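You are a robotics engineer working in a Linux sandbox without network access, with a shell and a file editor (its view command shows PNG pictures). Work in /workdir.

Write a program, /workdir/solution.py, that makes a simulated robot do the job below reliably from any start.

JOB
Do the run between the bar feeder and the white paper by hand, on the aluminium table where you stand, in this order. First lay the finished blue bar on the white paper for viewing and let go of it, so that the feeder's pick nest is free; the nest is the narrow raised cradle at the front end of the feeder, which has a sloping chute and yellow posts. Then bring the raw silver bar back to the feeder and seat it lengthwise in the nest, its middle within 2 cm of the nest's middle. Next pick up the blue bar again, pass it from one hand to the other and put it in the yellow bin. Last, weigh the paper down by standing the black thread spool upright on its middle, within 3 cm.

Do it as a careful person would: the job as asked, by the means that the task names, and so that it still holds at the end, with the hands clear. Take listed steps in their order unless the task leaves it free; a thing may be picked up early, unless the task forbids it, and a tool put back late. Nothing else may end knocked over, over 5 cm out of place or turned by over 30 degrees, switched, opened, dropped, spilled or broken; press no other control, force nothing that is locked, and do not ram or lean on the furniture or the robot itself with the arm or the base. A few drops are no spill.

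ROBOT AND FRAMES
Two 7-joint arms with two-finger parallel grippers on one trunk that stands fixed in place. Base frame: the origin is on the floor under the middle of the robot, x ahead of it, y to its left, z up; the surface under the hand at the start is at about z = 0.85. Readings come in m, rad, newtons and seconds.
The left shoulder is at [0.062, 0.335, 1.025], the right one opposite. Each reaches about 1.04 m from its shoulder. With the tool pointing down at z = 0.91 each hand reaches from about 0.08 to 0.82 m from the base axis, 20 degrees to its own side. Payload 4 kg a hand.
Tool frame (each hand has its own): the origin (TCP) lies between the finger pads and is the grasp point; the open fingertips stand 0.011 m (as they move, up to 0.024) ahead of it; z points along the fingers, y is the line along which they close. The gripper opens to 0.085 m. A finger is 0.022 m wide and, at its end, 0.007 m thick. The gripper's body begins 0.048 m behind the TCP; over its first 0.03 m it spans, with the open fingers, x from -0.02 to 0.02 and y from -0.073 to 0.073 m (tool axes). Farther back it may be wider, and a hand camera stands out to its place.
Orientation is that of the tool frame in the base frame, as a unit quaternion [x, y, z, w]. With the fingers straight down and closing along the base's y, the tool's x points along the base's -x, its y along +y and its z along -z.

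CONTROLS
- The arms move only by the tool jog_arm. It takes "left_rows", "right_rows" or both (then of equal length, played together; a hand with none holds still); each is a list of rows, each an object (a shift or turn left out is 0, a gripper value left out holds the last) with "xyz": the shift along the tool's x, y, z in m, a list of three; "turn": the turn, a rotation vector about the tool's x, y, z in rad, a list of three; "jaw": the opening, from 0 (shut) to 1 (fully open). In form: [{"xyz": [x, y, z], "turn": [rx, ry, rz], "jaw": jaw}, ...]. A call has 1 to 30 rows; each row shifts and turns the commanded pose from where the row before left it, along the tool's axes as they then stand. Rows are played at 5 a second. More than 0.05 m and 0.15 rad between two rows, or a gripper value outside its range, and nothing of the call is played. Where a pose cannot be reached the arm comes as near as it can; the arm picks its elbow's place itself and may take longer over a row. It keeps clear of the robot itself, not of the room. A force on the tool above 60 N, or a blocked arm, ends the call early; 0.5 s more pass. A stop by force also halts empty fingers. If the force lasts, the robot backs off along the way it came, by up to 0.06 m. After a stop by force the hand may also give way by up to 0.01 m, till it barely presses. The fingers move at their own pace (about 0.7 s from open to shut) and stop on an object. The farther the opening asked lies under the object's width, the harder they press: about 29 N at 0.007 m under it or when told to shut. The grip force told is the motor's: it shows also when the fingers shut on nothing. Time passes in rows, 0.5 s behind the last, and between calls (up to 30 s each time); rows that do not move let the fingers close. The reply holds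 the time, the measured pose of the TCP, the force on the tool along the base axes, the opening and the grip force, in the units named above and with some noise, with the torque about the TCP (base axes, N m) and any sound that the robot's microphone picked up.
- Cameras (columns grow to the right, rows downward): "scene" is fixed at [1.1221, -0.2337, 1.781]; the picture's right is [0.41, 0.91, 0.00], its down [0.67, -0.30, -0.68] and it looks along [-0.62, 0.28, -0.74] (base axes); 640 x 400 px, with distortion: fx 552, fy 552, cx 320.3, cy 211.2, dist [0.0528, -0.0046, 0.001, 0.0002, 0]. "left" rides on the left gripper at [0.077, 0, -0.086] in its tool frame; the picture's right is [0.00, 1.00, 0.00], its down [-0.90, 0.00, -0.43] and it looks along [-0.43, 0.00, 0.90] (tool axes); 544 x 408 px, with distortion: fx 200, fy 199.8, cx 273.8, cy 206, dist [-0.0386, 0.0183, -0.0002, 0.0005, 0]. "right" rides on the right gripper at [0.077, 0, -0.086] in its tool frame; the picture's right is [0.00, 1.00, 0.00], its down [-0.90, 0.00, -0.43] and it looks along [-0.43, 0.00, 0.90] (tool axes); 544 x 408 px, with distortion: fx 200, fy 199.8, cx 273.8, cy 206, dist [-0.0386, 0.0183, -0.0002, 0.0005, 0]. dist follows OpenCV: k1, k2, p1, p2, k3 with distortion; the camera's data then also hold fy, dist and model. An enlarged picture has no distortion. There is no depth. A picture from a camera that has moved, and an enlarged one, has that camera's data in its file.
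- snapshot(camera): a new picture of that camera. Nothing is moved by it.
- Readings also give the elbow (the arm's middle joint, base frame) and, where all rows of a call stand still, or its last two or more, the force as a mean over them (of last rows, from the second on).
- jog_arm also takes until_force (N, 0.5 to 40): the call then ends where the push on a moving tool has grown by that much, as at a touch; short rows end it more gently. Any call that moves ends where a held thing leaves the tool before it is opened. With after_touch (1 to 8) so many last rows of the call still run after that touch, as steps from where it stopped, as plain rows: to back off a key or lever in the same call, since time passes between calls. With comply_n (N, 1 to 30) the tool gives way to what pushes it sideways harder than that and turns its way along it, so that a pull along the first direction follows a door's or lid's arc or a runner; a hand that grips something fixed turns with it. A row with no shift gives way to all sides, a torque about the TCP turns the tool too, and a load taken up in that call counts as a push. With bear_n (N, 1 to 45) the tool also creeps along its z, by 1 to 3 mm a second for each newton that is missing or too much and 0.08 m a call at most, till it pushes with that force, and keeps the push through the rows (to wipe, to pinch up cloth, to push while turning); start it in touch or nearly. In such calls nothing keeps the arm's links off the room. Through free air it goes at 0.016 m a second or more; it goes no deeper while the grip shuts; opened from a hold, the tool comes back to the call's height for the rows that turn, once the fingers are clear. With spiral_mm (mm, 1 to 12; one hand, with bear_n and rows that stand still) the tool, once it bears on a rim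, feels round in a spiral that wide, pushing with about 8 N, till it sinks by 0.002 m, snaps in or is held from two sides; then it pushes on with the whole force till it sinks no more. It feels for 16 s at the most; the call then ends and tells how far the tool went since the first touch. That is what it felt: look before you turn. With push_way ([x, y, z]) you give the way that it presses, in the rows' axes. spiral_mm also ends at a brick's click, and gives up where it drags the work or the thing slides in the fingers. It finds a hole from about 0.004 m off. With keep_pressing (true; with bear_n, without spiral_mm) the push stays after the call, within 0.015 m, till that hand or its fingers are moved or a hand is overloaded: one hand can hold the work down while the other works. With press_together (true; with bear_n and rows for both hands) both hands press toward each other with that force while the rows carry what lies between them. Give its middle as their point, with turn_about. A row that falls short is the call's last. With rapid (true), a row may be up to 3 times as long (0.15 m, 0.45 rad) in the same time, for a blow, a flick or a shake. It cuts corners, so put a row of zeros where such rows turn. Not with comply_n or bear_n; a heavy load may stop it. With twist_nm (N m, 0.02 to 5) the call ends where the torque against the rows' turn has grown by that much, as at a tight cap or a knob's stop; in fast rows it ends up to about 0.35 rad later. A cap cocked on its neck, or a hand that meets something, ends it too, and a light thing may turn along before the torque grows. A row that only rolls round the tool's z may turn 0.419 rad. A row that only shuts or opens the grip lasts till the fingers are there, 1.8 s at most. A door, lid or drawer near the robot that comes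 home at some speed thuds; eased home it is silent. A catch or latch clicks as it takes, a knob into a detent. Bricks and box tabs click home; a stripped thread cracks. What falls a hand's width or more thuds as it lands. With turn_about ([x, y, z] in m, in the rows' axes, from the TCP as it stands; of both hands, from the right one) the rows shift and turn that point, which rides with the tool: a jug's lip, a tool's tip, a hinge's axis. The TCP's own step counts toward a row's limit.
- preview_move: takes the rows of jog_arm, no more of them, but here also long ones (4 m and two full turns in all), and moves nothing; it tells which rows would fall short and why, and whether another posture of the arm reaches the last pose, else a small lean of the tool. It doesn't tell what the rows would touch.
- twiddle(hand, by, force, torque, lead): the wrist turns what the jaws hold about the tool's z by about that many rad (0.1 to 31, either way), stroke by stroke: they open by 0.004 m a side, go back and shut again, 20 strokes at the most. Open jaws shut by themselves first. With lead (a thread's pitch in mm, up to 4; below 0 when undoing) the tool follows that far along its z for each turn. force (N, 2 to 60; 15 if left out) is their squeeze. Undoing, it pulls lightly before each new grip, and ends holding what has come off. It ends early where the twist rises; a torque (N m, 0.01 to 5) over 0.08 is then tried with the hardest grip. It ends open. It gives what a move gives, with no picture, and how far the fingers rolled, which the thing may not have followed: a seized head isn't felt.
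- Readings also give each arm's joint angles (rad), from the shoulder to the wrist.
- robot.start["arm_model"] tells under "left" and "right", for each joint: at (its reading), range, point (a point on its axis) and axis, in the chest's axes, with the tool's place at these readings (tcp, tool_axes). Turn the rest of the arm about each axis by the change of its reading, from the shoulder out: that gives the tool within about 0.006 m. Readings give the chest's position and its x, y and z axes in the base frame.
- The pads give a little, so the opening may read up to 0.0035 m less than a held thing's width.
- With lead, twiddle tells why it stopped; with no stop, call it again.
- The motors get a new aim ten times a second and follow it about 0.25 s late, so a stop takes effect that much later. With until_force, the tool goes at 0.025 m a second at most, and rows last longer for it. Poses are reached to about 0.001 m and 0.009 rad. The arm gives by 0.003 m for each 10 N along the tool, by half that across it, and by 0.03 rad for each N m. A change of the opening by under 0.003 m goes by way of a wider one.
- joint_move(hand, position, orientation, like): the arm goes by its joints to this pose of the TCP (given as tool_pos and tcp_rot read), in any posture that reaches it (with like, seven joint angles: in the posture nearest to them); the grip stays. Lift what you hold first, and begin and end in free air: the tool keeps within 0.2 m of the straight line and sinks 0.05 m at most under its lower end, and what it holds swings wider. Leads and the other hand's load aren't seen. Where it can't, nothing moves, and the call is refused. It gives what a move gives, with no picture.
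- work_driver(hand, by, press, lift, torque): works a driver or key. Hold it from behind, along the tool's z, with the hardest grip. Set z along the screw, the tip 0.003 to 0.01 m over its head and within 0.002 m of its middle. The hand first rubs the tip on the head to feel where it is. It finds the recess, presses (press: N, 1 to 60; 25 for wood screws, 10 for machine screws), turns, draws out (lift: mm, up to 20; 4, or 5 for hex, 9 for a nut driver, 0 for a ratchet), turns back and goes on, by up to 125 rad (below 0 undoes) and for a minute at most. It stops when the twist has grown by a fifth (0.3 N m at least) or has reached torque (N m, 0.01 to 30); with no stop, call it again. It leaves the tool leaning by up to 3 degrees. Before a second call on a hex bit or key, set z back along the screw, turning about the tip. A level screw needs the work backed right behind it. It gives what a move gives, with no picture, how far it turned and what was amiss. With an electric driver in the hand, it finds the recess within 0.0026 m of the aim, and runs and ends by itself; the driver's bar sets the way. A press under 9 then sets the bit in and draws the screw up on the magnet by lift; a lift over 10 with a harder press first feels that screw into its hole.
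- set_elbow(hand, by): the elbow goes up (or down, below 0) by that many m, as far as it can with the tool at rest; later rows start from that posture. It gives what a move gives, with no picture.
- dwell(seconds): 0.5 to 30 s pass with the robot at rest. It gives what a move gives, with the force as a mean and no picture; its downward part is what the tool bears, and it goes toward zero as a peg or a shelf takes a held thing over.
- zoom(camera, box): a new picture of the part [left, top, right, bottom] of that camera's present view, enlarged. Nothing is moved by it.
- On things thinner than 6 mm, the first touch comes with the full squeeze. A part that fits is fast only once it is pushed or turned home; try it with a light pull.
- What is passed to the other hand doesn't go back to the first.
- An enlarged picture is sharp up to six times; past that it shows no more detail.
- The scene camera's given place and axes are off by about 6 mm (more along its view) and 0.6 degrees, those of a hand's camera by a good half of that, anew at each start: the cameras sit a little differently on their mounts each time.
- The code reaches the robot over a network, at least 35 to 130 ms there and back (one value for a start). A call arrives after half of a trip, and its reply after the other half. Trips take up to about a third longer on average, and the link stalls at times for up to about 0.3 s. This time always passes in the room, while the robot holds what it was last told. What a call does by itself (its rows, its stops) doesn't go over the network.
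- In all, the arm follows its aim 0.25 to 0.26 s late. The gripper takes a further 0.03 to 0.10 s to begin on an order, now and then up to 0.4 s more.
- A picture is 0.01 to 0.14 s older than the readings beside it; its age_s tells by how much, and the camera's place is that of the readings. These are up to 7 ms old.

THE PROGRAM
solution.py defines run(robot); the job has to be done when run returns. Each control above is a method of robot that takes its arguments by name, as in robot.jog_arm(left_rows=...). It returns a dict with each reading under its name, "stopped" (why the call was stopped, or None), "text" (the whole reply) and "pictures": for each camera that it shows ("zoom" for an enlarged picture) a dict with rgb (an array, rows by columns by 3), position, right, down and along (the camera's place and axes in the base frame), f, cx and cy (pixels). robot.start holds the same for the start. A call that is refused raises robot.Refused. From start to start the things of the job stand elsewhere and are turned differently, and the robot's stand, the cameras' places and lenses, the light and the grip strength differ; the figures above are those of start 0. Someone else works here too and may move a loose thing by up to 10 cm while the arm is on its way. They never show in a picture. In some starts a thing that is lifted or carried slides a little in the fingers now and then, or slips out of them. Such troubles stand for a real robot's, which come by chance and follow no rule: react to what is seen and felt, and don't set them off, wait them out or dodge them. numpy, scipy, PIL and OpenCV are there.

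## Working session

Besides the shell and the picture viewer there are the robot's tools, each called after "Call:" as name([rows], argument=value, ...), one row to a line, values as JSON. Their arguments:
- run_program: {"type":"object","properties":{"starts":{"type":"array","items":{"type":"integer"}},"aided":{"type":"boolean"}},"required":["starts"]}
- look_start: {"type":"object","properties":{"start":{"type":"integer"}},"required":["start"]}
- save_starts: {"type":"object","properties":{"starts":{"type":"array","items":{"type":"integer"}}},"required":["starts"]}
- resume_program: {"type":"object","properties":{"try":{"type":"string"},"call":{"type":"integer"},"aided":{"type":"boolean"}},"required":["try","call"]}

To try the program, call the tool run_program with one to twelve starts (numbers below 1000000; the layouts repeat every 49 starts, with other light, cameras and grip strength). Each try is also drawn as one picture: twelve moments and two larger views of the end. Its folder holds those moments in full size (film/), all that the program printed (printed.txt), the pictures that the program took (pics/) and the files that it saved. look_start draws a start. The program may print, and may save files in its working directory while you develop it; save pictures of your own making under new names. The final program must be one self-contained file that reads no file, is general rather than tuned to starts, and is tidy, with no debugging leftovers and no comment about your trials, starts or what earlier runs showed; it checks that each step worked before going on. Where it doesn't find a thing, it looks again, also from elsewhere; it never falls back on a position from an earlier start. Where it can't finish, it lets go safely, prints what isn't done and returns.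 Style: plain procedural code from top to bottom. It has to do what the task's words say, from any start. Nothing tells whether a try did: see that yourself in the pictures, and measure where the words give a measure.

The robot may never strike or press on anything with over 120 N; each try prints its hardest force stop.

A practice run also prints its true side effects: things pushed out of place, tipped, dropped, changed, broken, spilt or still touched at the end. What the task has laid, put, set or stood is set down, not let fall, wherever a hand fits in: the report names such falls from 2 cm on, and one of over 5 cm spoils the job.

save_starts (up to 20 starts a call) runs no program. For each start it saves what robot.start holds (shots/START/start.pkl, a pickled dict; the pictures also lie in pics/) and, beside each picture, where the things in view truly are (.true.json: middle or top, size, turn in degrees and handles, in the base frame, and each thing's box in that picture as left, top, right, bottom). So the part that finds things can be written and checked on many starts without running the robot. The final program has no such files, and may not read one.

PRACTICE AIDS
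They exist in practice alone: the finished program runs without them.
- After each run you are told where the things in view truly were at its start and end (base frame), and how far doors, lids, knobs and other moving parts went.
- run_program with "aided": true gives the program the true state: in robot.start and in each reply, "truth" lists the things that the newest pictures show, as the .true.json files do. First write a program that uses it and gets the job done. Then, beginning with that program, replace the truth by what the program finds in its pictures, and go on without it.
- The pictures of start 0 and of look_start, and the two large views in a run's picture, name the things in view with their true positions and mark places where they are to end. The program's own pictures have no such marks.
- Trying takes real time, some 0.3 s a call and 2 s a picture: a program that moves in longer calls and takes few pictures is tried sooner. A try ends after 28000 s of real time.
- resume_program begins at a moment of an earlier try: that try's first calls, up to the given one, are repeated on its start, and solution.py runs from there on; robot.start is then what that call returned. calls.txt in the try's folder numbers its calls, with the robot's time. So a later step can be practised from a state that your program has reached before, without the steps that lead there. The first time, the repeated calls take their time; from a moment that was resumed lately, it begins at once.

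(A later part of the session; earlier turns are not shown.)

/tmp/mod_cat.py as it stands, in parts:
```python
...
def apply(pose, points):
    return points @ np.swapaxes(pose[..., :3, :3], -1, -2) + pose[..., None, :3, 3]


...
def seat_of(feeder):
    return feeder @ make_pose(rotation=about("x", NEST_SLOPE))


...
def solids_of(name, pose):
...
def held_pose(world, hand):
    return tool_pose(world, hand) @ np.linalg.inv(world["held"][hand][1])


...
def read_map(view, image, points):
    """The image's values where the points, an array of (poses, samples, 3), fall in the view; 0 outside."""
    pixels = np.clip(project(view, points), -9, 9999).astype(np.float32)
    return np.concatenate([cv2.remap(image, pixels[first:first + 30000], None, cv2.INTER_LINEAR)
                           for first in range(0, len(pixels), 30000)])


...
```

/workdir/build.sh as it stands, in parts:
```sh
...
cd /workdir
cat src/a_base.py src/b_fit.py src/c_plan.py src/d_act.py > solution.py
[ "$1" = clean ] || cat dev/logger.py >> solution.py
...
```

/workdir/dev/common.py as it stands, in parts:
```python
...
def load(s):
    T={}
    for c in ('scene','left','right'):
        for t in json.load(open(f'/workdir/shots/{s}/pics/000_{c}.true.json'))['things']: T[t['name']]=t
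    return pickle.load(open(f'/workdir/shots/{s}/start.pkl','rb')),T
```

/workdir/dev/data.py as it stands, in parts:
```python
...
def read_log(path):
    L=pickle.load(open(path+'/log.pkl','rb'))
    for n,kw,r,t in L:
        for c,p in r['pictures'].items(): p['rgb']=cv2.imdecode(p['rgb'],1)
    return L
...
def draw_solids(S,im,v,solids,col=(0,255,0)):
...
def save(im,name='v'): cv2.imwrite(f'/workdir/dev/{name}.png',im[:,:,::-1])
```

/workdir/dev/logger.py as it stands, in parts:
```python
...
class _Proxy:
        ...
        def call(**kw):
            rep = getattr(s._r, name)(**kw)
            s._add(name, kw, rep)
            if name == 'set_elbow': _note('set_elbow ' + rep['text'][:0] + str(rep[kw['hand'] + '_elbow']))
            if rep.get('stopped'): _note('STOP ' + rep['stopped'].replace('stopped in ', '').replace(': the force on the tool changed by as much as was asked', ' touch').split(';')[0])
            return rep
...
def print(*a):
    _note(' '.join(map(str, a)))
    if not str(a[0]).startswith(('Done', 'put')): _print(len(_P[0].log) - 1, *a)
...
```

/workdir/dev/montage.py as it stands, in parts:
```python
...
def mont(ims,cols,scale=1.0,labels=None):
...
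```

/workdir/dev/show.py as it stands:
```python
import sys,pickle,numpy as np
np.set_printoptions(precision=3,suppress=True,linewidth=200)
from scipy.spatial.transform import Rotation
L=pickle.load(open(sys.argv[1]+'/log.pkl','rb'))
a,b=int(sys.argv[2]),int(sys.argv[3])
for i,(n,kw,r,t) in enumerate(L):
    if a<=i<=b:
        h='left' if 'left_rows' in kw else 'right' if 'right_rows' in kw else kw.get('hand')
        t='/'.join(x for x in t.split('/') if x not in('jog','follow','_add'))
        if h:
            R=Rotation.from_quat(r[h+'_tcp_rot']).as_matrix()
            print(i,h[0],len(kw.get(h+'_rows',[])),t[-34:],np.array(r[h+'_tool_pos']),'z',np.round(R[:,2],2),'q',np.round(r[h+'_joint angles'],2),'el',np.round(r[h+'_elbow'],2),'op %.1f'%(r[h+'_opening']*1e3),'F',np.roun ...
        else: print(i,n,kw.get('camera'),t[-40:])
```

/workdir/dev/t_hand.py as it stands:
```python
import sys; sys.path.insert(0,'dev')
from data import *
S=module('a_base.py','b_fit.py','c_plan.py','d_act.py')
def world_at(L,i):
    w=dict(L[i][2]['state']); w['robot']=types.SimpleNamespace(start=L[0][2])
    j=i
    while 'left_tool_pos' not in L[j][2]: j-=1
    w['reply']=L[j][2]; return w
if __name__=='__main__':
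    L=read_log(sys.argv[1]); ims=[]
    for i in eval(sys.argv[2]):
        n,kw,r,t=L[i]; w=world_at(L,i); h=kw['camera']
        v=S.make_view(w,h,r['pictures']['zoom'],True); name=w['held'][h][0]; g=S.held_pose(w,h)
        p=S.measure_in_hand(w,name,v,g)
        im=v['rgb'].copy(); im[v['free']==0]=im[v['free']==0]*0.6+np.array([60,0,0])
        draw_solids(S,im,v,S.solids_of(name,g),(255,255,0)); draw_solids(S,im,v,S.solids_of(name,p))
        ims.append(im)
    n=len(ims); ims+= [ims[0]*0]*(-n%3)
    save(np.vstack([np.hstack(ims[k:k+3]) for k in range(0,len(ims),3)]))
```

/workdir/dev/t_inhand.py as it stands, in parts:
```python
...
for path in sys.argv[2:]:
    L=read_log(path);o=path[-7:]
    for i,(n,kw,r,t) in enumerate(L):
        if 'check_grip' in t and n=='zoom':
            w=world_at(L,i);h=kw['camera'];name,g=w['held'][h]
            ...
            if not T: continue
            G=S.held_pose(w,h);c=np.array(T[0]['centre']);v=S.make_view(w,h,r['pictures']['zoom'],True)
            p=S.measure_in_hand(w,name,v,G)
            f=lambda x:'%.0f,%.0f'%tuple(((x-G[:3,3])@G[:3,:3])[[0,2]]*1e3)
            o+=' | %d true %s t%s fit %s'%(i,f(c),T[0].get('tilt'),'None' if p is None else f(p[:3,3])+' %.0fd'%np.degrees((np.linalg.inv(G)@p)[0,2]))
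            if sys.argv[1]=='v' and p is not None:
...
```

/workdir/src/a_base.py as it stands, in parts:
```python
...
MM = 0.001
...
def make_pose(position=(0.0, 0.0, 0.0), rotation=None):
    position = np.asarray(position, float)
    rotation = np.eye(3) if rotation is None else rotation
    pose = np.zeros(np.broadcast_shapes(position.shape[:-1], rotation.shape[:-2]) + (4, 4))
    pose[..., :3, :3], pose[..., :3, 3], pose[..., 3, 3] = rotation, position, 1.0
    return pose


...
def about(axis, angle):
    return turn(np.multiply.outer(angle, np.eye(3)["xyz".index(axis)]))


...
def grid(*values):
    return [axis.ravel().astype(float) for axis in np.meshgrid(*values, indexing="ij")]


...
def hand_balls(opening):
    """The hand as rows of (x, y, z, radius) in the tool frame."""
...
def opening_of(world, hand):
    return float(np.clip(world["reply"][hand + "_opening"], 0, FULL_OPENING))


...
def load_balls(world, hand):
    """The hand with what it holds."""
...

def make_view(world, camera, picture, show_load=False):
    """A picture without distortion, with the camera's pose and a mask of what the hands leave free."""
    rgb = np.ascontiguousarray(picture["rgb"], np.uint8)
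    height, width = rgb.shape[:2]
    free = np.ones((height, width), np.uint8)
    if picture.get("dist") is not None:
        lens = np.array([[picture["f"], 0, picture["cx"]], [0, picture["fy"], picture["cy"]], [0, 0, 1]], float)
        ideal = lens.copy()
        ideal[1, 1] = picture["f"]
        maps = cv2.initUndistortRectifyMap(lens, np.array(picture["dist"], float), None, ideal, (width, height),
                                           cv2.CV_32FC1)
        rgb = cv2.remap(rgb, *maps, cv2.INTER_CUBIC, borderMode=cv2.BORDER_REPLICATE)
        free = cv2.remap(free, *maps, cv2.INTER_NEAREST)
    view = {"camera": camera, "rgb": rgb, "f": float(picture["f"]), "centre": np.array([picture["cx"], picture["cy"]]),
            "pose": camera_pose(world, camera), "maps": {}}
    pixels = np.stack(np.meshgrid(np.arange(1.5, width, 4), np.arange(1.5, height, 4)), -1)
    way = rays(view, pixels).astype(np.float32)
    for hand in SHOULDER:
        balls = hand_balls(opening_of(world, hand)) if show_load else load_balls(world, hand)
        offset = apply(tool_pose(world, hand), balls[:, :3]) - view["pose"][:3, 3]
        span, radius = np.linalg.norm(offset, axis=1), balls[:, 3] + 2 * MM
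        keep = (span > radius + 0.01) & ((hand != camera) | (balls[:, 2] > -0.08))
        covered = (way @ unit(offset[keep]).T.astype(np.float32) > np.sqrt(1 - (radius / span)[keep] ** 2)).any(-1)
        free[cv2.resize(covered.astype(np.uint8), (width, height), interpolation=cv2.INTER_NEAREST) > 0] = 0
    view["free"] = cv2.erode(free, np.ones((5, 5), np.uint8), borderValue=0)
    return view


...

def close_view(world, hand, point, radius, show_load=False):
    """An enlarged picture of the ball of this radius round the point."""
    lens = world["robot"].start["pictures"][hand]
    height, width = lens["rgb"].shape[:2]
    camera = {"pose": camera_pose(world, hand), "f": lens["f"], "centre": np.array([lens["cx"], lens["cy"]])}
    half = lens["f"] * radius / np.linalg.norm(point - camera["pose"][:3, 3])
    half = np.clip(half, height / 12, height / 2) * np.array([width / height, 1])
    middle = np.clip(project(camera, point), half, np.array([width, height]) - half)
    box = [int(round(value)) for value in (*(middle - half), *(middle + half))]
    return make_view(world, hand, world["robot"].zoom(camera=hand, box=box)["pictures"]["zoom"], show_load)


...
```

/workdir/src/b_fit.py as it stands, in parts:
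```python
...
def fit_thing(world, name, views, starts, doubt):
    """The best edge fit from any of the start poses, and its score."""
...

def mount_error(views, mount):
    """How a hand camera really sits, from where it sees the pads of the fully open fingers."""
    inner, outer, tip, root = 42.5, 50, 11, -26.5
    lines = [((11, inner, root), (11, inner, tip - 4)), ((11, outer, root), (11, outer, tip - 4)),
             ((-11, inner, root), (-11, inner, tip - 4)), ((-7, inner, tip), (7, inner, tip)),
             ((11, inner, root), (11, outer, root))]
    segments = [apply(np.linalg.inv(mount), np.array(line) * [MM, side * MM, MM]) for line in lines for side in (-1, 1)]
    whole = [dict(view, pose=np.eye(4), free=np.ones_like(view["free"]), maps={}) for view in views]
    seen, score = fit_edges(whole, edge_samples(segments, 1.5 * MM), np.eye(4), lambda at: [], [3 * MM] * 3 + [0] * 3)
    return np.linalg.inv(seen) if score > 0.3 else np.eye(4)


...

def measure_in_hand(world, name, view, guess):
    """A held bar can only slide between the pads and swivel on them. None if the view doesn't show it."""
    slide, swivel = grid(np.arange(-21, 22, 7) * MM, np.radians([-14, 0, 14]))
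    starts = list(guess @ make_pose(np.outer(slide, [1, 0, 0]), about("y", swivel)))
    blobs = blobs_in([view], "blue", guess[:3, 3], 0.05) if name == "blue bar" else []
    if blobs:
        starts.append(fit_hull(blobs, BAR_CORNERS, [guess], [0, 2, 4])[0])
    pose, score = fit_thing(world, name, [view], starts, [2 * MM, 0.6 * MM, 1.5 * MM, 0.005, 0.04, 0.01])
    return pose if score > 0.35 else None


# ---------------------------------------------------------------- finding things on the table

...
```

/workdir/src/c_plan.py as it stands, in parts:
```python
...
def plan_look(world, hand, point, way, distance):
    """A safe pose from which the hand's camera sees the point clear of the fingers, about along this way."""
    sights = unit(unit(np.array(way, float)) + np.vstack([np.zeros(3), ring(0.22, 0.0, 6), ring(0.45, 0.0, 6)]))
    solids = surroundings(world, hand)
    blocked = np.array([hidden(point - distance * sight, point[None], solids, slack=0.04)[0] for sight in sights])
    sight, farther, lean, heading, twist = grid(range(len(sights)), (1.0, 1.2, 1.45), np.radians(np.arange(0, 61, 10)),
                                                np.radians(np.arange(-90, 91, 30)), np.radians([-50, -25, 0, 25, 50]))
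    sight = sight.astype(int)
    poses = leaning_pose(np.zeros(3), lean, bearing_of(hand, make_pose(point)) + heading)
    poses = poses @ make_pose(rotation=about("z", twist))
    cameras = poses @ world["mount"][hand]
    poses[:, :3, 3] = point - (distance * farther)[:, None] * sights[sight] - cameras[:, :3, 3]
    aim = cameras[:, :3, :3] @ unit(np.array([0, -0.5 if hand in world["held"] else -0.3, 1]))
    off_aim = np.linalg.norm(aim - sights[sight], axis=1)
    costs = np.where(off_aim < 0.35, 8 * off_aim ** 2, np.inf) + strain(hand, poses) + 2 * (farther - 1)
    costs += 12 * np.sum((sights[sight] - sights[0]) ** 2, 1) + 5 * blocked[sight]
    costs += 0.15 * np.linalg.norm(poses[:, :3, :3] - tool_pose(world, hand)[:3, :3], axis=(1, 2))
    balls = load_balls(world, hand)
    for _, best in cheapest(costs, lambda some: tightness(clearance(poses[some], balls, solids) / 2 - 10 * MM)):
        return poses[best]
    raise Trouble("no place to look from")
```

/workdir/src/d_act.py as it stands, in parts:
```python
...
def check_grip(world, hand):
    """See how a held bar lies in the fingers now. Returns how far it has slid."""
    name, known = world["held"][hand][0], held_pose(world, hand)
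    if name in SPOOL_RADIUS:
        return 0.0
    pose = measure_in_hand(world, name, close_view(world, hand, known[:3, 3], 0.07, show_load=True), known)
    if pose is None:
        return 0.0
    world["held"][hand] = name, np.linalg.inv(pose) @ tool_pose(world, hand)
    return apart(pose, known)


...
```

View /workdir/dev/v.png

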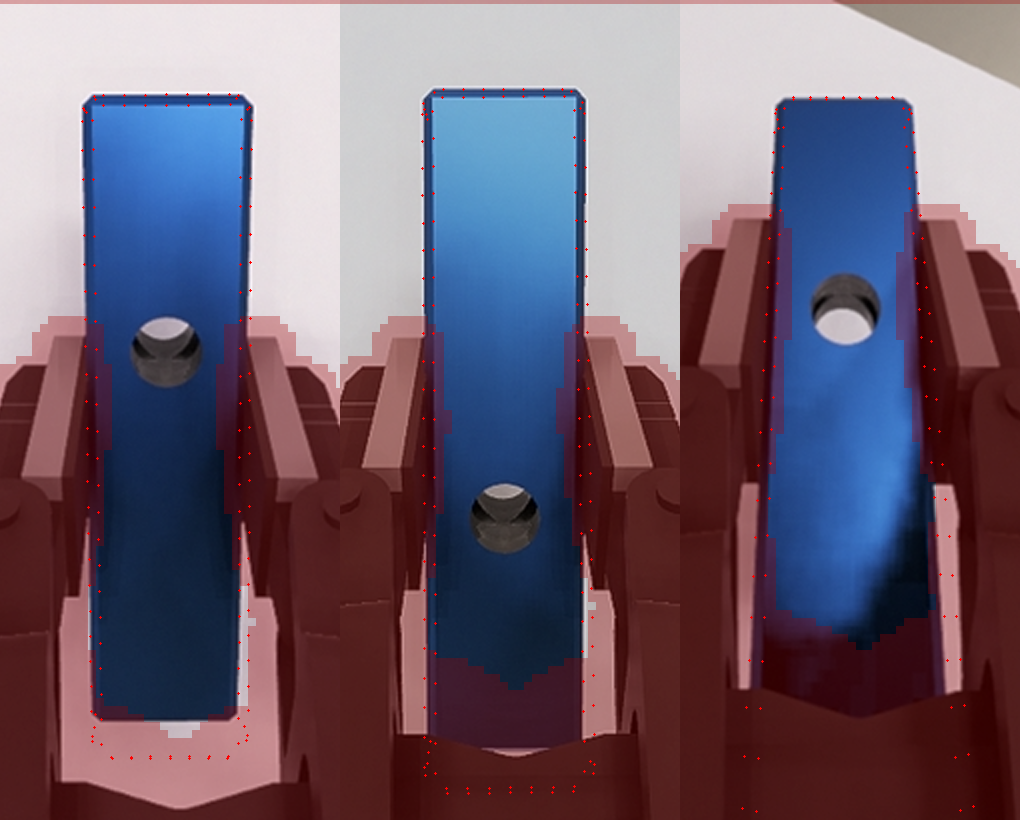

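```bash
cd /workdir; python3 - <<'EOF'
p='src/b_fit.py'; s=open(p).read()
old=s[s.index("def measure_in_hand("):s.index("# ---------------------------------------------------------------- finding things")]
new='''def measure_in_hand(world, name, view, guess):
    """A held bar can only slide between the pads and swivel on them. It is taken to stay unless the view says not."""
    views = [unmasked(view)]
    slide, swivel = grid(np.arange(-28, 29, 7) * MM, np.radians([-14, 0, 14]))
    starts = guess @ make_pose(np.outer(slide, [1, 0, 0]), about("y", swivel))
    stayed = fit_thing(world, name, views, [guess], [MM, 0.6 * MM, 0.5 * MM, 0.005, 0.008, 0.01])
    slid = fit_thing(world, name, views, starts, [2 * MM, 0.6 * MM, 1.5 * MM, 0.005, 0.04, 0.01])
    pose, score = slid if slid[1] > stayed[1] + 0.03 else stayed
    return pose if score > 0.3 else guess


'''
s=s.replace(old,new)
s=s.replace('''    whole = [dict(view, pose=np.eye(4), free=np.ones_like(view["free"]), maps={}) for view in views]
''','''    whole = [dict(unmasked(view), pose=np.eye(4)) for view in views]
''')
s=s.replace('''def mount_error(views''','''def unmasked(view):
    return dict(view, free=np.ones_like(view["free"]), maps={})


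def mount_error(views''')
open(p,'w').write(s)
p='src/a_base.py'; s=open(p).read()
s=s.replace("def make_view(world, camera, picture, show_load=False):","def make_view(world, camera, picture):")
s=s.replace("balls = hand_balls(opening_of(world, hand)) if show_load else load_balls(world, hand)","balls = load_balls(world, hand)")
s=s.replace("def close_view(world, hand, point, radius, show_load=False):","def close_view(world, hand, point, radius):").replace('["zoom"], show_load)','["zoom"])')
open(p,'w').write(s)
p='src/d_act.py'; s=open(p).read()
s=s.replace(", 0.07, show_load=True), known)\n    if pose is None:\n        return 0.0\n",", 0.07), known)\n")
open(p,'w').write(s)
EOF
sed -i "s/\['zoom'\],True)/['zoom'])/" dev/t_inhand.py dev/t_hand.py
sed -i "s/for i,(n,kw,r,t) in enumerate(L):/for i,(n,kw,r,t) in list(enumerate(L)):/; s/' | %d true %s t%s fit %s'%(i,f(c),T\[0\].get('tilt'),/' | %d %s>%s'%(i,f(c),/" dev/t_inhand.py
(OMP_NUM_THREADS=1 python3 dev/t_inhand.py n runs/008_start{0,21,13,3,10,12} > /tmp/f1.txt 2>&1 & sleep 2; OMP_NUM_THREADS=1 python3 dev/t_inhand.py n runs/008_start{17,18,19,26} > /tmp/f2.txt 2>&1; wait); cat /tmp/f1.txt /tmp/f2.txt
```

```text
_start0 | 43 -0,-1>-2,-1 -1d
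start21 | 43 -0,1>-0,1 -1d
start13 | 45 -2,0>-2,1 -1d
_start3 | 45 -1,-1>-1,-1 1d | 67 1,0>1,1 0d | 87 1,1>3,1 1d | 106 2,1>2,2 0d | 110 -0,-1>0,-1 -0d | 121 -1,2>-1,2 1d
start10 | 42 1,-6>2,-6 1d | 44 -0,1>-1,1 -1d | 67 1,0>0,-0 0d | 72 1,-0>1,-1 0d | 89 -0,1>0,1 -0d | 109 -1,-3>-1,-3 0d | 130 0,0>0,-0 0d | 136 0,-0>0,0 1d | 145 0,-2>-0,-2 1d
start12 | 42 -0,1>26,-1 3d | 63 0,-0>-0,0 -0d | 77 1,-0>2,-0 0d | 82 0,0>0,-0 0d | 91 0,-1>0,-1 -0d
start17 | 41 2,-3>2,-3 -6d | 43 0,0>-0,1 -0d | 79 1,-0>1,0 1d | 96 0,-0>-0,-1 -1d | 101 0,1>0,0 2d | 109 1,-1>0,-1 1d | 111 0,-2>2,-1 -2d | 113 1,-4>1,-3 -6d | 126 1,-6>2,-6 -5d | 128 -0,-1>0,-1 -2d | 131 1,-5>2,-4 -7d | 143 3,-7>3,-6 -11d | 145 -1,-1>0,-0 0d
start18 | 43 7,-1>7,-2 -11d | 46 1,1>-0,-0 0d | 69 -1,-0>-1,1 -1d | 82 -1,-1>-2,-1 0d | 87 -0,0>-0,-0 1d | 98 0,1>-0,0 0d
start19 | 43 -2,-1>-2,-1 2d | 45 1,0>0,0 -0d | 63 -58,-1>-33,-1 0d | 65 -36,-1>-35,-1 -7d | 67 -13,-0>17,1 -3d | 69 0,-0>30,0 -1d | 89 -1,-0>-1,-0 -1d | 105 1,1>0,1 -0d | 110 0,0>-0,-0 -0d | 121 -1,-1>-1,-1 -0d
start26 | 46 0,-4>-0,-4 2d | 48 1,0>0,-1 -0d | 68 -1,-0>-0,0 -1d | 81 0,-0>0,-0 0d | 97 0,0>-0,0 0d | 102 0,-3>-0,-2 3d | 103 0,-0>0,-0 -0d | 107 1,0>-0,-0 -0d | 139 0,0>1,-1 1d
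```

```bash
cd /workdir; sed -n '13,36p' runs/008_start19/events.txt | cut -c1-130; sed -i "s/if 'check_grip' in t and n=='zoom':/if 'check_grip' in t and n=='zoom' and (not only or i in only):/; s/    L=read_log(path);o=path\[-7:\]/    path,_,only=path.partition(':');only=eval(only or '[]');L=read_log(path);o=path[-7:]/; s/fr=cv2.resize.*$/pass/" dev/t_inhand.py; OMP_NUM_THREADS=1 python3 dev/t_inhand.py v runs/008_start12:[42] runs/008_start19:[63,65,67,69]
```

```text
47 put blue bar paper True 0.9 [1.1, 0.7, -1.5]
50 measure blue bar x1 err [ 0  0 -1] sc 0.77
52 measure paper x1 err [1 1 0] sc 0.54
52 Done: lay the blue bar on the paper.
54 measure raw bar x1 err [0 1 1] sc 0.48
54 pick raw bar for nest: p-15 a-8.0 h6.0 op 52 in [0. 0. 1.] out [0. 0. 1.]
57 measure raw bar x1 err [0 0 1] sc 0.62
63 in hand raw bar err [37  2  0] sc 0.36 moved [-21.   -2.8] 3.9 deg
65 in hand raw bar err [11 -3  1] sc 0.48 moved [-24.4  -0.3] -1.2 deg
67 in hand raw bar err [1 0 0] sc 0.84 moved [-12.1  -0.3] -3.0 deg
69 in hand raw bar err [0 0 0] sc 0.88 moved [0.1 0.1] -0.1 deg
73 STOP row 26 (left hand) touch
73 put raw bar clear spot True 0.4 [0.1, 0.3, 0.3]
77 measure raw bar x1 err [0 1 0] sc 0.58
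77 pick raw bar for nest: p-15 a-8.0 h6.0 op 52 in [0. 0. 1.] out [0. 0. 1.]
80 measure raw bar x1 err [0 0 0] sc 0.65
89 in hand raw bar err [ 0  1 -1] sc 0.56 moved [-1.4 -1.3] 0.5 deg
93 STOP row 27 (left hand) touch
93 put raw bar nest True -1.2 [1.0, -1.5, 0.0]
96 measure raw bar x1 err [0 0 0] sc 0.62
96 Done: seat the raw bar in the nest.
96 pick blue bar for other hand: p-7 a-32.0 h2.2 op 52 in [0. 0. 1.] out [0. 0. 1.]
100 measure blue bar x1 err [ 0  0 -1] sc 0.78
105 in hand blue bar err [ 0  0 -1] sc 0.80 moved [0.3 0.7] 0.4 deg
start12 | 42 -0,1>26,-1 3d
start19 | 63 -58,-1>-33,-1 0d | 65 -36,-1>-35,-1 -7d | 67 -13,-0>17,1 -3d | 69 0,-0>30,0 -1d
```

View /workdir/dev/v.png

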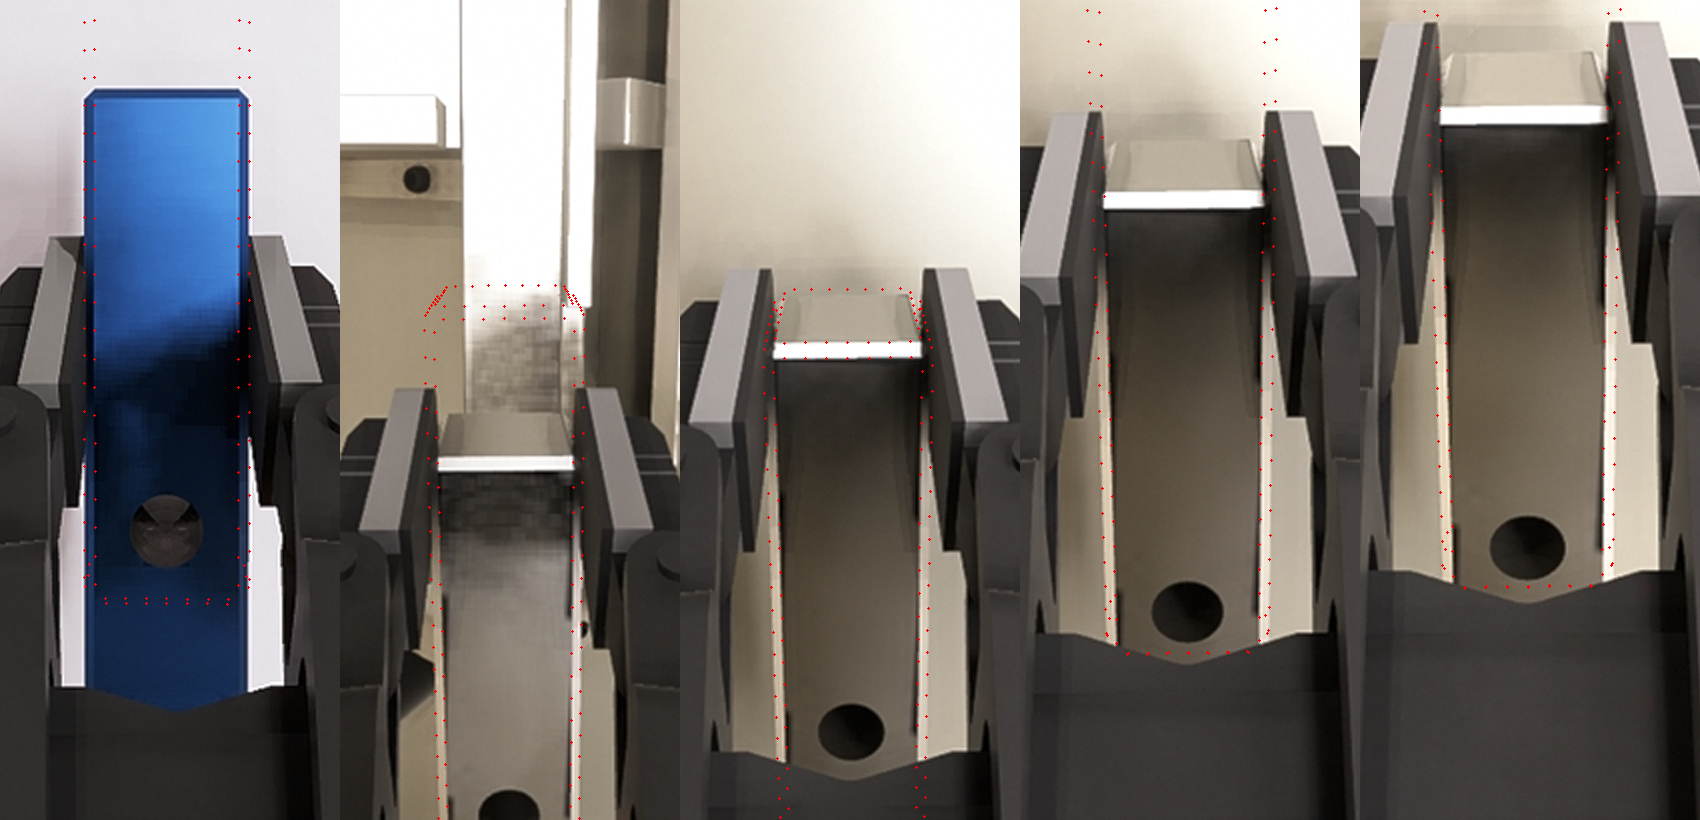

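```bash
cd /workdir; f() { awk -v a=$2 -v b=$3 '$1>=a && $1<=b' runs/008_start$1/events.txt | sed 's/ bar//; s/measure/m/; s/ (.* hand)//' | cut -c1-100; }; echo 17; f 17 60 66; f 17 100 150; echo 18; f 18 30 50; echo 10; f 10 86 96; echo 1; f 1 53 61; python3 dev/show.py runs/008_start18 36 39 | cut -c1-90,150-
```

```text
17
64 STOP row 12: the held thing left the tool
64 Trouble: the raw slipped out of the left hand.
66 m raw x1 None sc 0.12
101 in hand blue err [ 0 -1  0] sc 0.69 moved [0.3 0. ] 1.6 deg
109 in hand blue err [-1 -1  2] sc 0.66 moved [-0.1  1. ] 3.4 deg
111 in hand blue err [ 0 -1  4] sc 0.73 moved [-0.4  1.3] 2.9 deg
113 in hand blue err [-1  0  4] sc 0.72 moved [0.  0.3] -0.7 deg
114 m bin x1 err [-1  0  0] sc 0.78
120 STOP row 8 touch
120 put blue bin True 9.4 [0.3, 0.3, 0.8]
123 m bin x1 err [-1  0  0] sc 0.77
126 in hand blue err [0 0 1] sc 0.74 moved [ 1.5 -5.3] -3.2 deg
128 in hand blue err [-1 -1  5] sc 0.72 moved [-0.8  4.1] 5.4 deg
128 Trouble: the blue doesn't come to rest at the bin.
131 in hand blue err [-1 -1  6] sc 0.75 moved [-0.1  0.3] 0.7 deg
132 m bin x1 err [-1  0  0] sc 0.76
138 STOP row 6 touch
138 put blue bin True 13.1 [-0.6, 0.0, 1.2]
141 m bin x1 err [-1  0  0] sc 0.76
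143 in hand blue err [0 0 1] sc 0.72 moved [ 2.7 -6.2] -11.0 deg
145 in hand blue err [0 0 1] sc 0.72 moved [ 0. -0.] -0.1 deg
146 m bin x1 err [-1  0  0] sc 0.72
150 STOP row 12 touch
150 put blue bin True 2.5 [1.3, 0.0, -2.3]
18
30 m blue x3 err [-1  1 -1] sc 0.70
30 pick blue for paper: p-15 a0.0 h3.0 op 52 in [ 0.  -0.6  0.8] out [ 0.  -0.6  0.8]
33 m blue x1 err [ 0  1 -1] sc 0.63
38 STOP row 10 touch
38 Trouble: the left hand met something on its way out.
40 m paper x1 err [0 2 0] sc 0.83
43 in hand blue err [ 0  0 -1] sc 0.77 moved [ 6.9 -2.2] -11.3 deg
46 in hand blue err [-1  0 -1] sc 0.72 moved [0.  0.1] -0.0 deg
50 STOP row 27 touch
50 put blue paper True 0.0 [0.3, 0.0, -0.5]
10
89 in hand blue err [0 0 0] sc 0.87 moved [0.4 0.7] -0.3 deg
89 handover p-15 a16.0 h3.0
90 Trouble: the blue slipped out of the left hand.
91 STOP row 1: the held thing left the tool
92 Trouble: the left arm was stopped: stopped in row 1: the held thing left the tool; the commanded 
1
53 m raw x1 None sc 0.16
57 m raw x1 None sc 0.16
59 m raw x1 err [415 392   1] sc 0.39
59 Trouble: there is no safe grip on the raw.
61 m raw x1 err [431 392   1] sc 0.45
61 Trouble: there is no safe grip on the raw.
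36 l 15 blue_bar_on_paper/bring/pick/creep [0.758 0.228 0.937] z [ 0.26  0.6  -0.76] q [ 0] op 52.5 F [ 0. -1. -0.] 
37 l 2 ar_on_paper/bring/pick/set_opening [0.758 0.226 0.935] z [ 0.26  0.59 -0.76] q [ 0. op 30.9 F [ 0. -2. -3.] 
38 l 12 on_paper/bring/pick/withdraw/creep [0.758 0.225 0.935] z [ 0.23  0.62 -0.75] q [ 0] op 30.9 F [-1.  1. -4.] STOP
39 l 14 r_on_paper/bring/put/locate/travel [ 0.541 -0.06   1.107] z [ 0.17 -0.01 -0.99] q .35] op 24.7 F [ 0. -0. -2.] 
```

```bash
cd /workdir; cat > dev/pic.py <<'EOF'
import sys; sys.path.insert(0,'/workdir/dev')
from t_hand import *
# usage: pic.py cols scale run:call[:thing,thing] ...
ims=[];cache={}
for a in sys.argv[3:]:
    path,i,*names=a.split(':');i=int(i);path='/workdir/runs/'+path
    if path not in cache: cache={path:read_log(path)}
    L=cache[path];n,kw,r,t=L[i];w=world_at(L,i);cam=kw['camera'];v=S.make_view(w,cam,list(r['pictures'].values())[0]);im=v['rgb'].copy()
    for nm in (names[0].split(',') if names else []):
        nm=[k for k in list(w['things'])+[x[0] for x in w['held'].values()] if k.startswith(nm)]
        if nm: P=w['things'].get(nm[0]);P=S.held_pose(w,cam) if P is None else P;draw_solids(S,im,v,S.solids_of(nm[0],P) or [(P,S.PAPER,0.)])
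    ims.append(im)
save(mont(ims,int(sys.argv[1]),float(sys.argv[2]),[a.split('start')[1] for a in sys.argv[3:]]))
EOF
python3 dev/show.py runs/008_start1 8 16 | grep -v " l \| r "; python3 dev/show.py runs/008_start1 52 59 | cut -c1-80; awk '$1>=28 && $1<=44' runs/008_start17/events.txt | cut -c1-100; python3 dev/show.py runs/008_start17 35 38 | sed 's/ q .*op/ op/'; OMP_NUM_THREADS=1 python3 dev/pic.py 3 0.9 008_start16:33:blue 008_start18:33:feed 008_start18:28:feed 008_start1:53:raw 008_start1:55:raw 008_start1:59:raw
```

```text
8 snapshot right survey/look_round/wide_view
9 zoom right survey/close_view
13 snapshot left survey/look_round/wide_view
14 zoom left survey/close_view
16 snapshot left survey/look_round/wide_view
52 l 12 t_raw_bar/bring/pick/locate/travel [0.767 0.276 0.984] z [ 0.34 -0.05 -0
53 zoom left eat_raw_bar/bring/pick/locate/close_view
54 snapshot scene ing/pick/locate/places_to_look/wide_view
55 snapshot left ing/pick/locate/places_to_look/wide_view
56 l 2 t_raw_bar/bring/pick/locate/travel [0.774 0.273 0.984] z [ 0.34 -0.03 -0.
57 zoom left eat_raw_bar/bring/pick/locate/close_view
58 l 6 t_raw_bar/bring/pick/locate/travel [0.876 0.381 0.968] z [ 0.5   0.03 -0.
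59 zoom left eat_raw_bar/bring/pick/locate/close_view
30 measure blue bar x3 err [0 0 0] sc 0.63
30 pick blue bar for paper: p-30 a0.0 h4.1 op 52 in [ 0.  -0.6  0.8] out [ 0.  -0.6  0.8]
33 measure blue bar x1 err [0 0 0] sc 0.73
39 measure paper x1 err [-1  0  0] sc 0.81
41 in hand blue bar err [0 0 0] sc 0.79 moved [ 1.8 -4. ] -4.9 deg
43 in hand blue bar err [0 0 0] sc 0.77 moved [-0.1 -0.1] -0.1 deg
35 l 15 blue_bar_on_paper/bring/pick/creep [0.803 0.226 0.939] z [ 0.49  0.53 -0.69] op 52.6 F [ 1.  0. -1.] 
36 l 2 ar_on_paper/bring/pick/set_opening [0.804 0.226 0.94 ] z [ 0.49  0.54 -0.69] op 25.2 F [-0. -2.  3.] 
37 l 11 on_paper/bring/pick/withdraw/creep [0.805 0.2   0.973] z [ 0.49  0.53 -0.7 ] op 25.2 F [-0.  0. -1.] 
38 l 14 r_on_paper/bring/put/locate/travel [ 0.604 -0.063  1.092] z [ 0.34 -0.02 -0.94] op 25.2 F [-1. -0. -3.] 
```

View /workdir/dev/v.png

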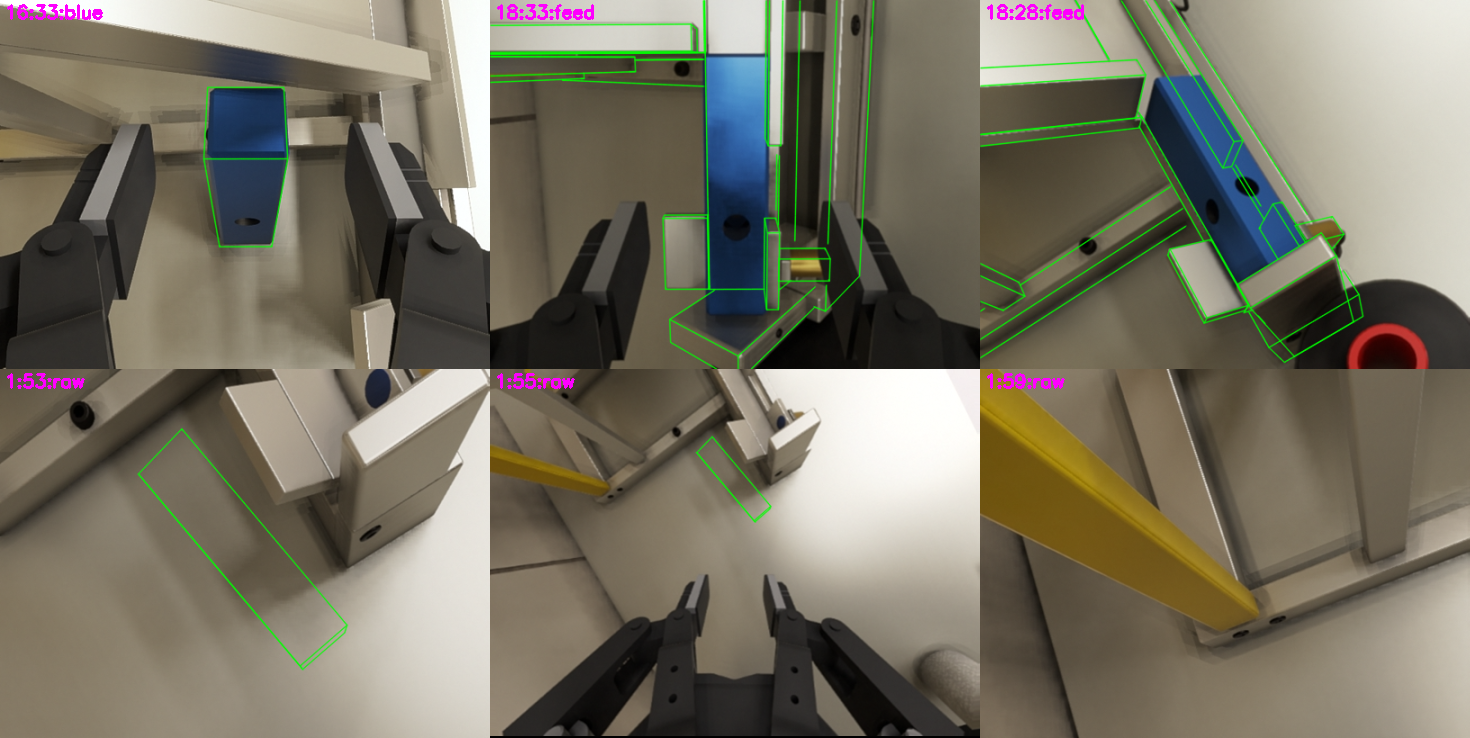

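```bash
cd /workdir; cat > /tmp/d2.py <<'EOF'
import sys; sys.path.insert(0,'/workdir/dev')
from t_hand import *
ims=[]
for s in (0,1):
    L=read_log(f'runs/008_start{s}');w=world_at(L,24);v=S.make_view(w,'left',L[24][2]['pictures']['zoom']);F=L[25][2]['state']['things']['feeder']
    seat=S.seat_of(F)
    # rectify onto the plane of the lip's outer face
    x,n=np.meshgrid(np.linspace(-60,60,720),np.linspace(15,-25,240))
    P=S.apply(seat,np.dstack([x,0*x-17.6,n]).reshape(-1,3)*1e-3).reshape(240,720,3)
    im=S.read_map(v,v['rgb'],P)
    for k in (3.6,0,-5,-10,-12.7): cv2.line(im,(340,int((15-k)*6)),(360,int((15-k)*6)),(255,0,0),1)
    for k in (-19.4,17): cv2.line(im,(int((k+60)*6),40),(int((k+60)*6),60),(255,0,0),1)
    ims.append(im)
a=np.hstack(ims)
b=np.hstack([L[i][2]['pictures'][c]['rgb'] for i,c in ((13,'left'),(16,'left'),(8,'right'))])[:,:]
save(np.vstack([a,cv2.resize(b,(1440,360),interpolation=cv2.INTER_AREA)]))
EOF
OMP_NUM_THREADS=1 python3 /tmp/d2.py
```

```text
(no output)
```

View /workdir/dev/v.png

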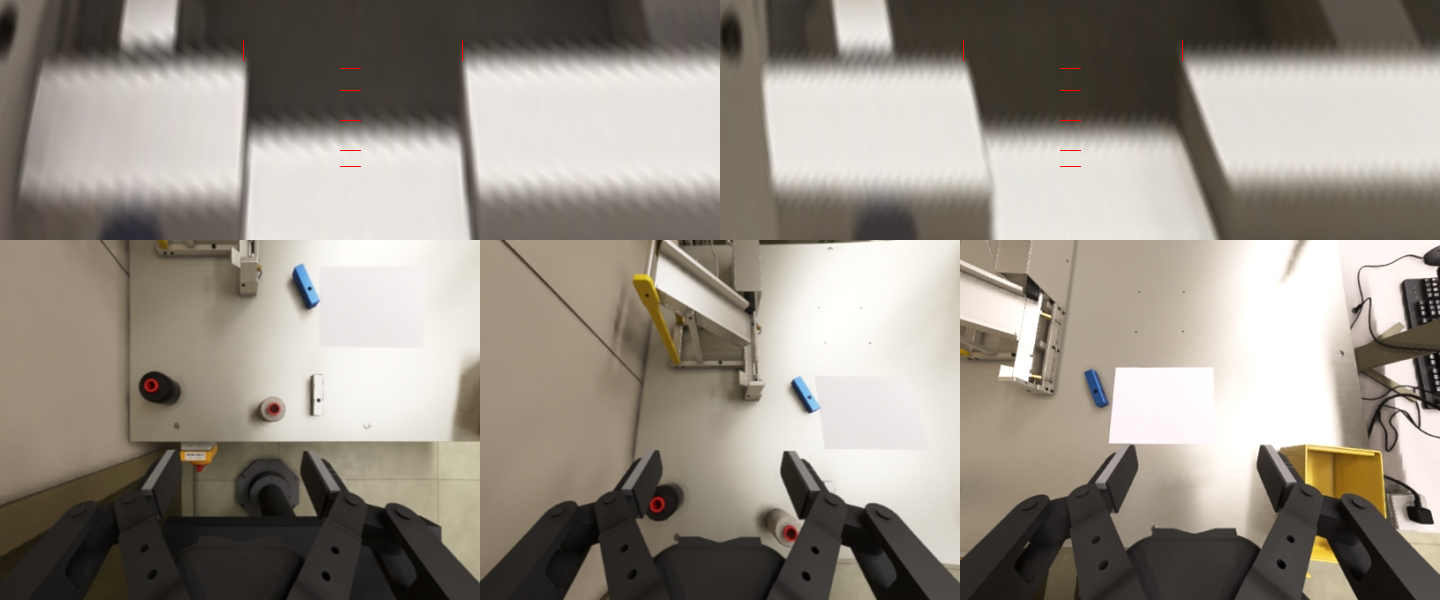

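```bash
cd /workdir; cat > /tmp/d2.py <<'EOF'
import sys,pickle,numpy as np
np.set_printoptions(precision=3,suppress=True)
for s,i,key in ((17,64,'raw aluminium bar'),(10,90,'finished anodised bar'),(26,82,'finished anodised bar'),(26,114,'finished anodised bar')):
    L=pickle.load(open(f'runs/008_start{s}/log.pkl','rb'));n,kw,r,t=L[i];h='left' if 'left_rows' in kw else 'right'
    j=i-1
    while h+'_tool_pos' not in L[j][2]: j-=1
    print(s,t[-40:],len(kw[h+'_rows']),r['stopped'] and r['stopped'][:50],'from',np.array(L[j][2][h+'_tool_pos']),'to',np.array(r[h+'_tool_pos']),'op',r[h+'_opening'],[l for l in r['text'].split('\n') if 'sound' in l or 'hear' in l],[k for k in r if 'sound' in k or 'hear' in k])
    for k in range(i+1,i+12):
        T=[x for x in L[k][2].get('truth',[]) if x['name']==key]
        if T and L[k][0] in('zoom','snapshot'): print('   ',k,T[0]['centre'],T[0]['yaw'],T[0]['tilt']);break
L=pickle.load(open(f'runs/008_start18/log.pkl','rb'));last=None
for i,(n,kw,r,t) in enumerate(L):
    T=[x['centre'] for x in r.get('truth',[]) if x['name']=='sheet of paper']
    if T and T!=last: print(i,t[-40:],T);last=T
EOF
python3 /tmp/d2.py; python3 dev/show.py runs/008_start18 76 83 | sed 's/ q .*op/ op/'
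```

```text
17 seat_raw_bar/bring/put/travel/follow/jog 17 stopped in row 12 (left hand): the held thing left from [0.548 0.195 0.93 ] to [0.638 0.192 1.087] op 0.0 ['heard: thud'] ['heard']
    66 [0.564, 0.21, 0.862] 139.0 90
10 e_bar_to_bin/pass_over/travel/follow/jog 28 None from [ 0.791 -0.117  0.923] to [0.549 0.051 0.97 ] op 0.0002 [] []
    94 [0.531, 0.04, 0.862] -106.0 90
26 e_bar_to_bin/pass_over/travel/follow/jog 30 stopped in row 8 (left hand): the held thing left  from [ 0.631 -0.098  0.924] to [ 0.599 -0.071  1.083] op 0.0001 [] []
    84 [0.635, -0.101, 0.863] 88.0 0
26 e_bar_to_bin/bring/put/travel/follow/jog 30 stopped in row 20 (right hand): the held thing lef from [ 0.487 -0.042  0.95 ] to [ 0.434 -0.322  1.049] op 0.0 ['heard: thud'] ['heard']
    117 [0.408, -0.16, 0.862] -14.0 180
0  [[0.668, -0.098, 0.85]]
80 ue_bar_to_bin/bring/pick/set_opening/jog [[0.667, -0.097, 0.85]]
123 pool_on_paper/bring/put/creep/follow/jog [[0.664, -0.093, 0.85]]
124 n_paper/bring/put/let_go/set_opening/jog [[0.659, -0.089, 0.85]]
76 l 10 _blue_bar_to_bin/bring/pick/travel [ 0.604 -0.046  0.928] z [ 0.14  0.   -0.99] op 52.3 F [ 1.  0. -1.] 
77 zoom left _bar_to_bin/bring/pick/glance/close_view
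78 l 2 _blue_bar_to_bin/bring/pick/travel [ 0.605 -0.045  0.928] z [ 0.13 -0.   -0.99] op 52.3 F [-1.  1.  1.] 
79 l 15 s_blue_bar_to_bin/bring/pick/creep [ 0.606 -0.044  0.879] z [ 0.13 -0.   -0.99] op 52.2 F [0. 1. 1.] 
80 l 2 _bar_to_bin/bring/pick/set_opening [ 0.607 -0.045  0.879] z [ 0.13 -0.   -0.99] op 25.0 F [-0. -0.  0.] 
81 l 11 r_to_bin/bring/pick/withdraw/creep [ 0.604 -0.046  0.923] z [ 0.13 -0.   -0.99] op 25.0 F [ 1. -0. -1.] 
82 zoom left r_to_bin/pass_over/check_grip/close_view
83 l 30 s_blue_bar_to_bin/pass_over/travel [0.533 0.131 1.081] z [ 0.13 -0.43 -0.89] op 24.6 F [ 1.  0. -2.] 
```

```bash
cd /workdir; for s in 3 10 12 17 18 19 26; do grep -i "spool" runs/008_start$s/events.txt | grep -v Done | sed 's/black spool//; s/measure/m/; s/ sc .*//;s/for paper//' | tr '\n' '|' | cut -c1-260; echo; done; python3 dev/show.py runs/008_start18 112 126 | sed 's/ q .*op/ op/'; python3 - <<'EOF'
import pickle
L=pickle.load(open('runs/008_start18/log.pkl','rb'));last=None
for i in range(110,128):
    T=[(x['centre'],x['tilt']) for x in L[i][2].get('truth',[]) if x['name']=='thread spool']
    if T!=last: print(i,T,end=' ');last=T
EOF
```

```text
134 m  x1 err [1 0 0]|134 pick  : p-45 a9.9 h8.1 op 85 in [0. 0. 1.] out [0. 0. 1.]|138 m  x1 err [0 0 0]|150 put  paper True 2.3 [0.6, 0.2, 0.6]|153 m  x1 err [0 0 0]|

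158 m  x1 err [0 0 0]|158 pick  : p-45 a9.9 h8.1 op 85 in [0. 0. 1.] out [0. 0. 1.]|161 m  x1 err [0 0 0]|171 put  paper True 1.8 [0.1, 1.3, 0.1]|174 m  x1 err [0 0 0]|

102 m  x1 err [0 0 0]|102 pick  : p-38 a8.5 h0.9 op 85 in [0. 0. 1.] out [0. 0. 1.]|105 m  x1 err [0 0 0]|117 put  paper True -0.4 [0.0, 0.1, -0.1]|120 m  x1 err [ 0  0 -1]|

156 m  x1 err [0 0 0]|156 pick  : p-22 a5.4 h-0.9 op 85 in [0. 0. 1.] out [0. 0. 1.]|159 m  x1 err [ 0 -1  0]|169 put  paper True 0.6 [-0.3, 0.2, 1.0]|172 m  x1 err [0 0 0]|

111 m  x1 err [0 0 0]|111 pick  : p-15 a3.6 h-1.5 op 85 in [0. 0. 1.] out [0. 0. 1.]|115 m  x1 err [0 0 0]|123 put  paper True -0.1 [-0.5, -0.1, -1.5]|126 m  x1 err [0 1 0]|

148 m  x1 err [1 1 0]|148 pick  : p-15 a3.6 h-1.5 op 85 in [0. 0. 1.] out [0. 0. 1.]|151 m  x1 err [0 0 0]|163 put  paper True -0.1 [-0.1, -1.4, -1.3]|166 m  x1 err [ 0 -1  0]|

152 m  x1 err [-1 -1  0]|152 pick  : p-15 a3.6 h-1.5 op 85 in [0. 0. 1.] out [0. 0. 1.]|155 m  x1 err [ 1 -1  0]|163 put  paper True -0.3 [0.5, 0.2, -0.6]|166 m  x1 err [0 1 0]|

112 l 2 ol_on_paper/bring/pick/set_opening [0.557 0.28  1.062] z [ 0.38 -0.32 -0.87] op 85.3 F [-0. -0.  0.] 
113 l 10 d_spool_on_paper/bring/pick/travel [0.655 0.218 0.983] z [ 0.22  0.12 -0.97] op 85.3 F [ 0. -1. -1.] 
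114 l 2 d_spool_on_paper/bring/pick/travel [0.656 0.221 0.982] z [ 0.22  0.13 -0.97] op 85.3 F [-0. -0.  1.] 
115 zoom left ol_on_paper/bring/pick/glance/close_view
116 l 2 d_spool_on_paper/bring/pick/travel [0.656 0.22  0.982] z [ 0.23  0.13 -0.97] op 85.3 F [-1. -0. -0.] 
117 l 21 nd_spool_on_paper/bring/pick/creep [0.654 0.218 0.906] z [ 0.23  0.13 -0.97] op 85.3 F [-0.  1. -0.] 
118 l 2 ol_on_paper/bring/pick/set_opening [0.654 0.218 0.907] z [ 0.22  0.13 -0.97] op 70.0 F [ 0. -0.  1.] 
119 l 12 on_paper/bring/pick/withdraw/creep [0.657 0.219 0.952] z [ 0.23  0.13 -0.97] op 70.0 F [-0.  1. -2.] 
120 l 17 nd_spool_on_paper/bring/put/travel [ 0.666 -0.095  0.951] z [ 0.17 -0.2  -0.97] op 70.0 F [ 0. -1. -1.] 
121 l 2 nd_spool_on_paper/bring/put/travel [ 0.668 -0.095  0.953] z [ 0.16 -0.2  -0.97] op 70.0 F [-0. -0. -3.] 
122 l 2 nd_spool_on_paper/bring/put/travel [ 0.667 -0.095  0.952] z [ 0.17 -0.2  -0.97] op 70.0 F [-1.  0. -1.] 
123 l 29 and_spool_on_paper/bring/put/creep [ 0.667 -0.095  0.907] z [ 0.16 -0.2  -0.97] op 70.0 F [-0. -0. -2.] STOP
124 l 2 paper/bring/put/let_go/set_opening [ 0.667 -0.095  0.907] z [ 0.16 -0.2  -0.97] op 85.3 F [ 0. -0.  0.] 
125 l 17 er/bring/put/let_go/withdraw/creep [ 0.666 -0.096  0.983] z [ 0.16 -0.2  -0.97] op 85.3 F [0. 0. 0.] 
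126 zoom left pool_on_paper/where_on/glance/close_view
110 [([0.656, 0.22, 0.895], 0)] 119 [([0.658, 0.22, 0.941], 0)] 120 [([0.668, -0.096, 0.94], 0)] 121 [([0.669, -0.097, 0.941], 0)] 123 [([0.669, -0.097, 0.896], 0)] 124 [([0.659, -0.077, 0.895], 0)] 
```

```bash
cd /workdir; python3 - <<'EOF'
import pickle
L=pickle.load(open('runs/008_start18/log.pkl','rb'));last=None
for i in range(118,130):
    T=[x['corners'] for x in L[i][2].get('truth',[]) if x['name']=='sheet of paper']
    if T!=last: print(i,L[i][2].get('time'),L[i][2].get('heard'),T);last=T
EOF
OMP_NUM_THREADS=1 python3 dev/pic.py 2 0.9 008_start18:126:paper 008_start18:128:paper
```

```text
118 319.0 None [[[0.773, -0.238, 0.85], [0.778, 0.041, 0.85], [0.562, 0.045, 0.85], [0.557, -0.235, 0.85]]]
123 335.7 None [[[0.769, -0.235, 0.85], [0.775, 0.044, 0.85], [0.559, 0.048, 0.85], [0.554, -0.231, 0.85]]]
124 337.0 None [[[0.779, 0.04, 0.85], [0.564, 0.06, 0.85], [0.539, -0.219, 0.85], [0.754, -0.238, 0.85]]]
```

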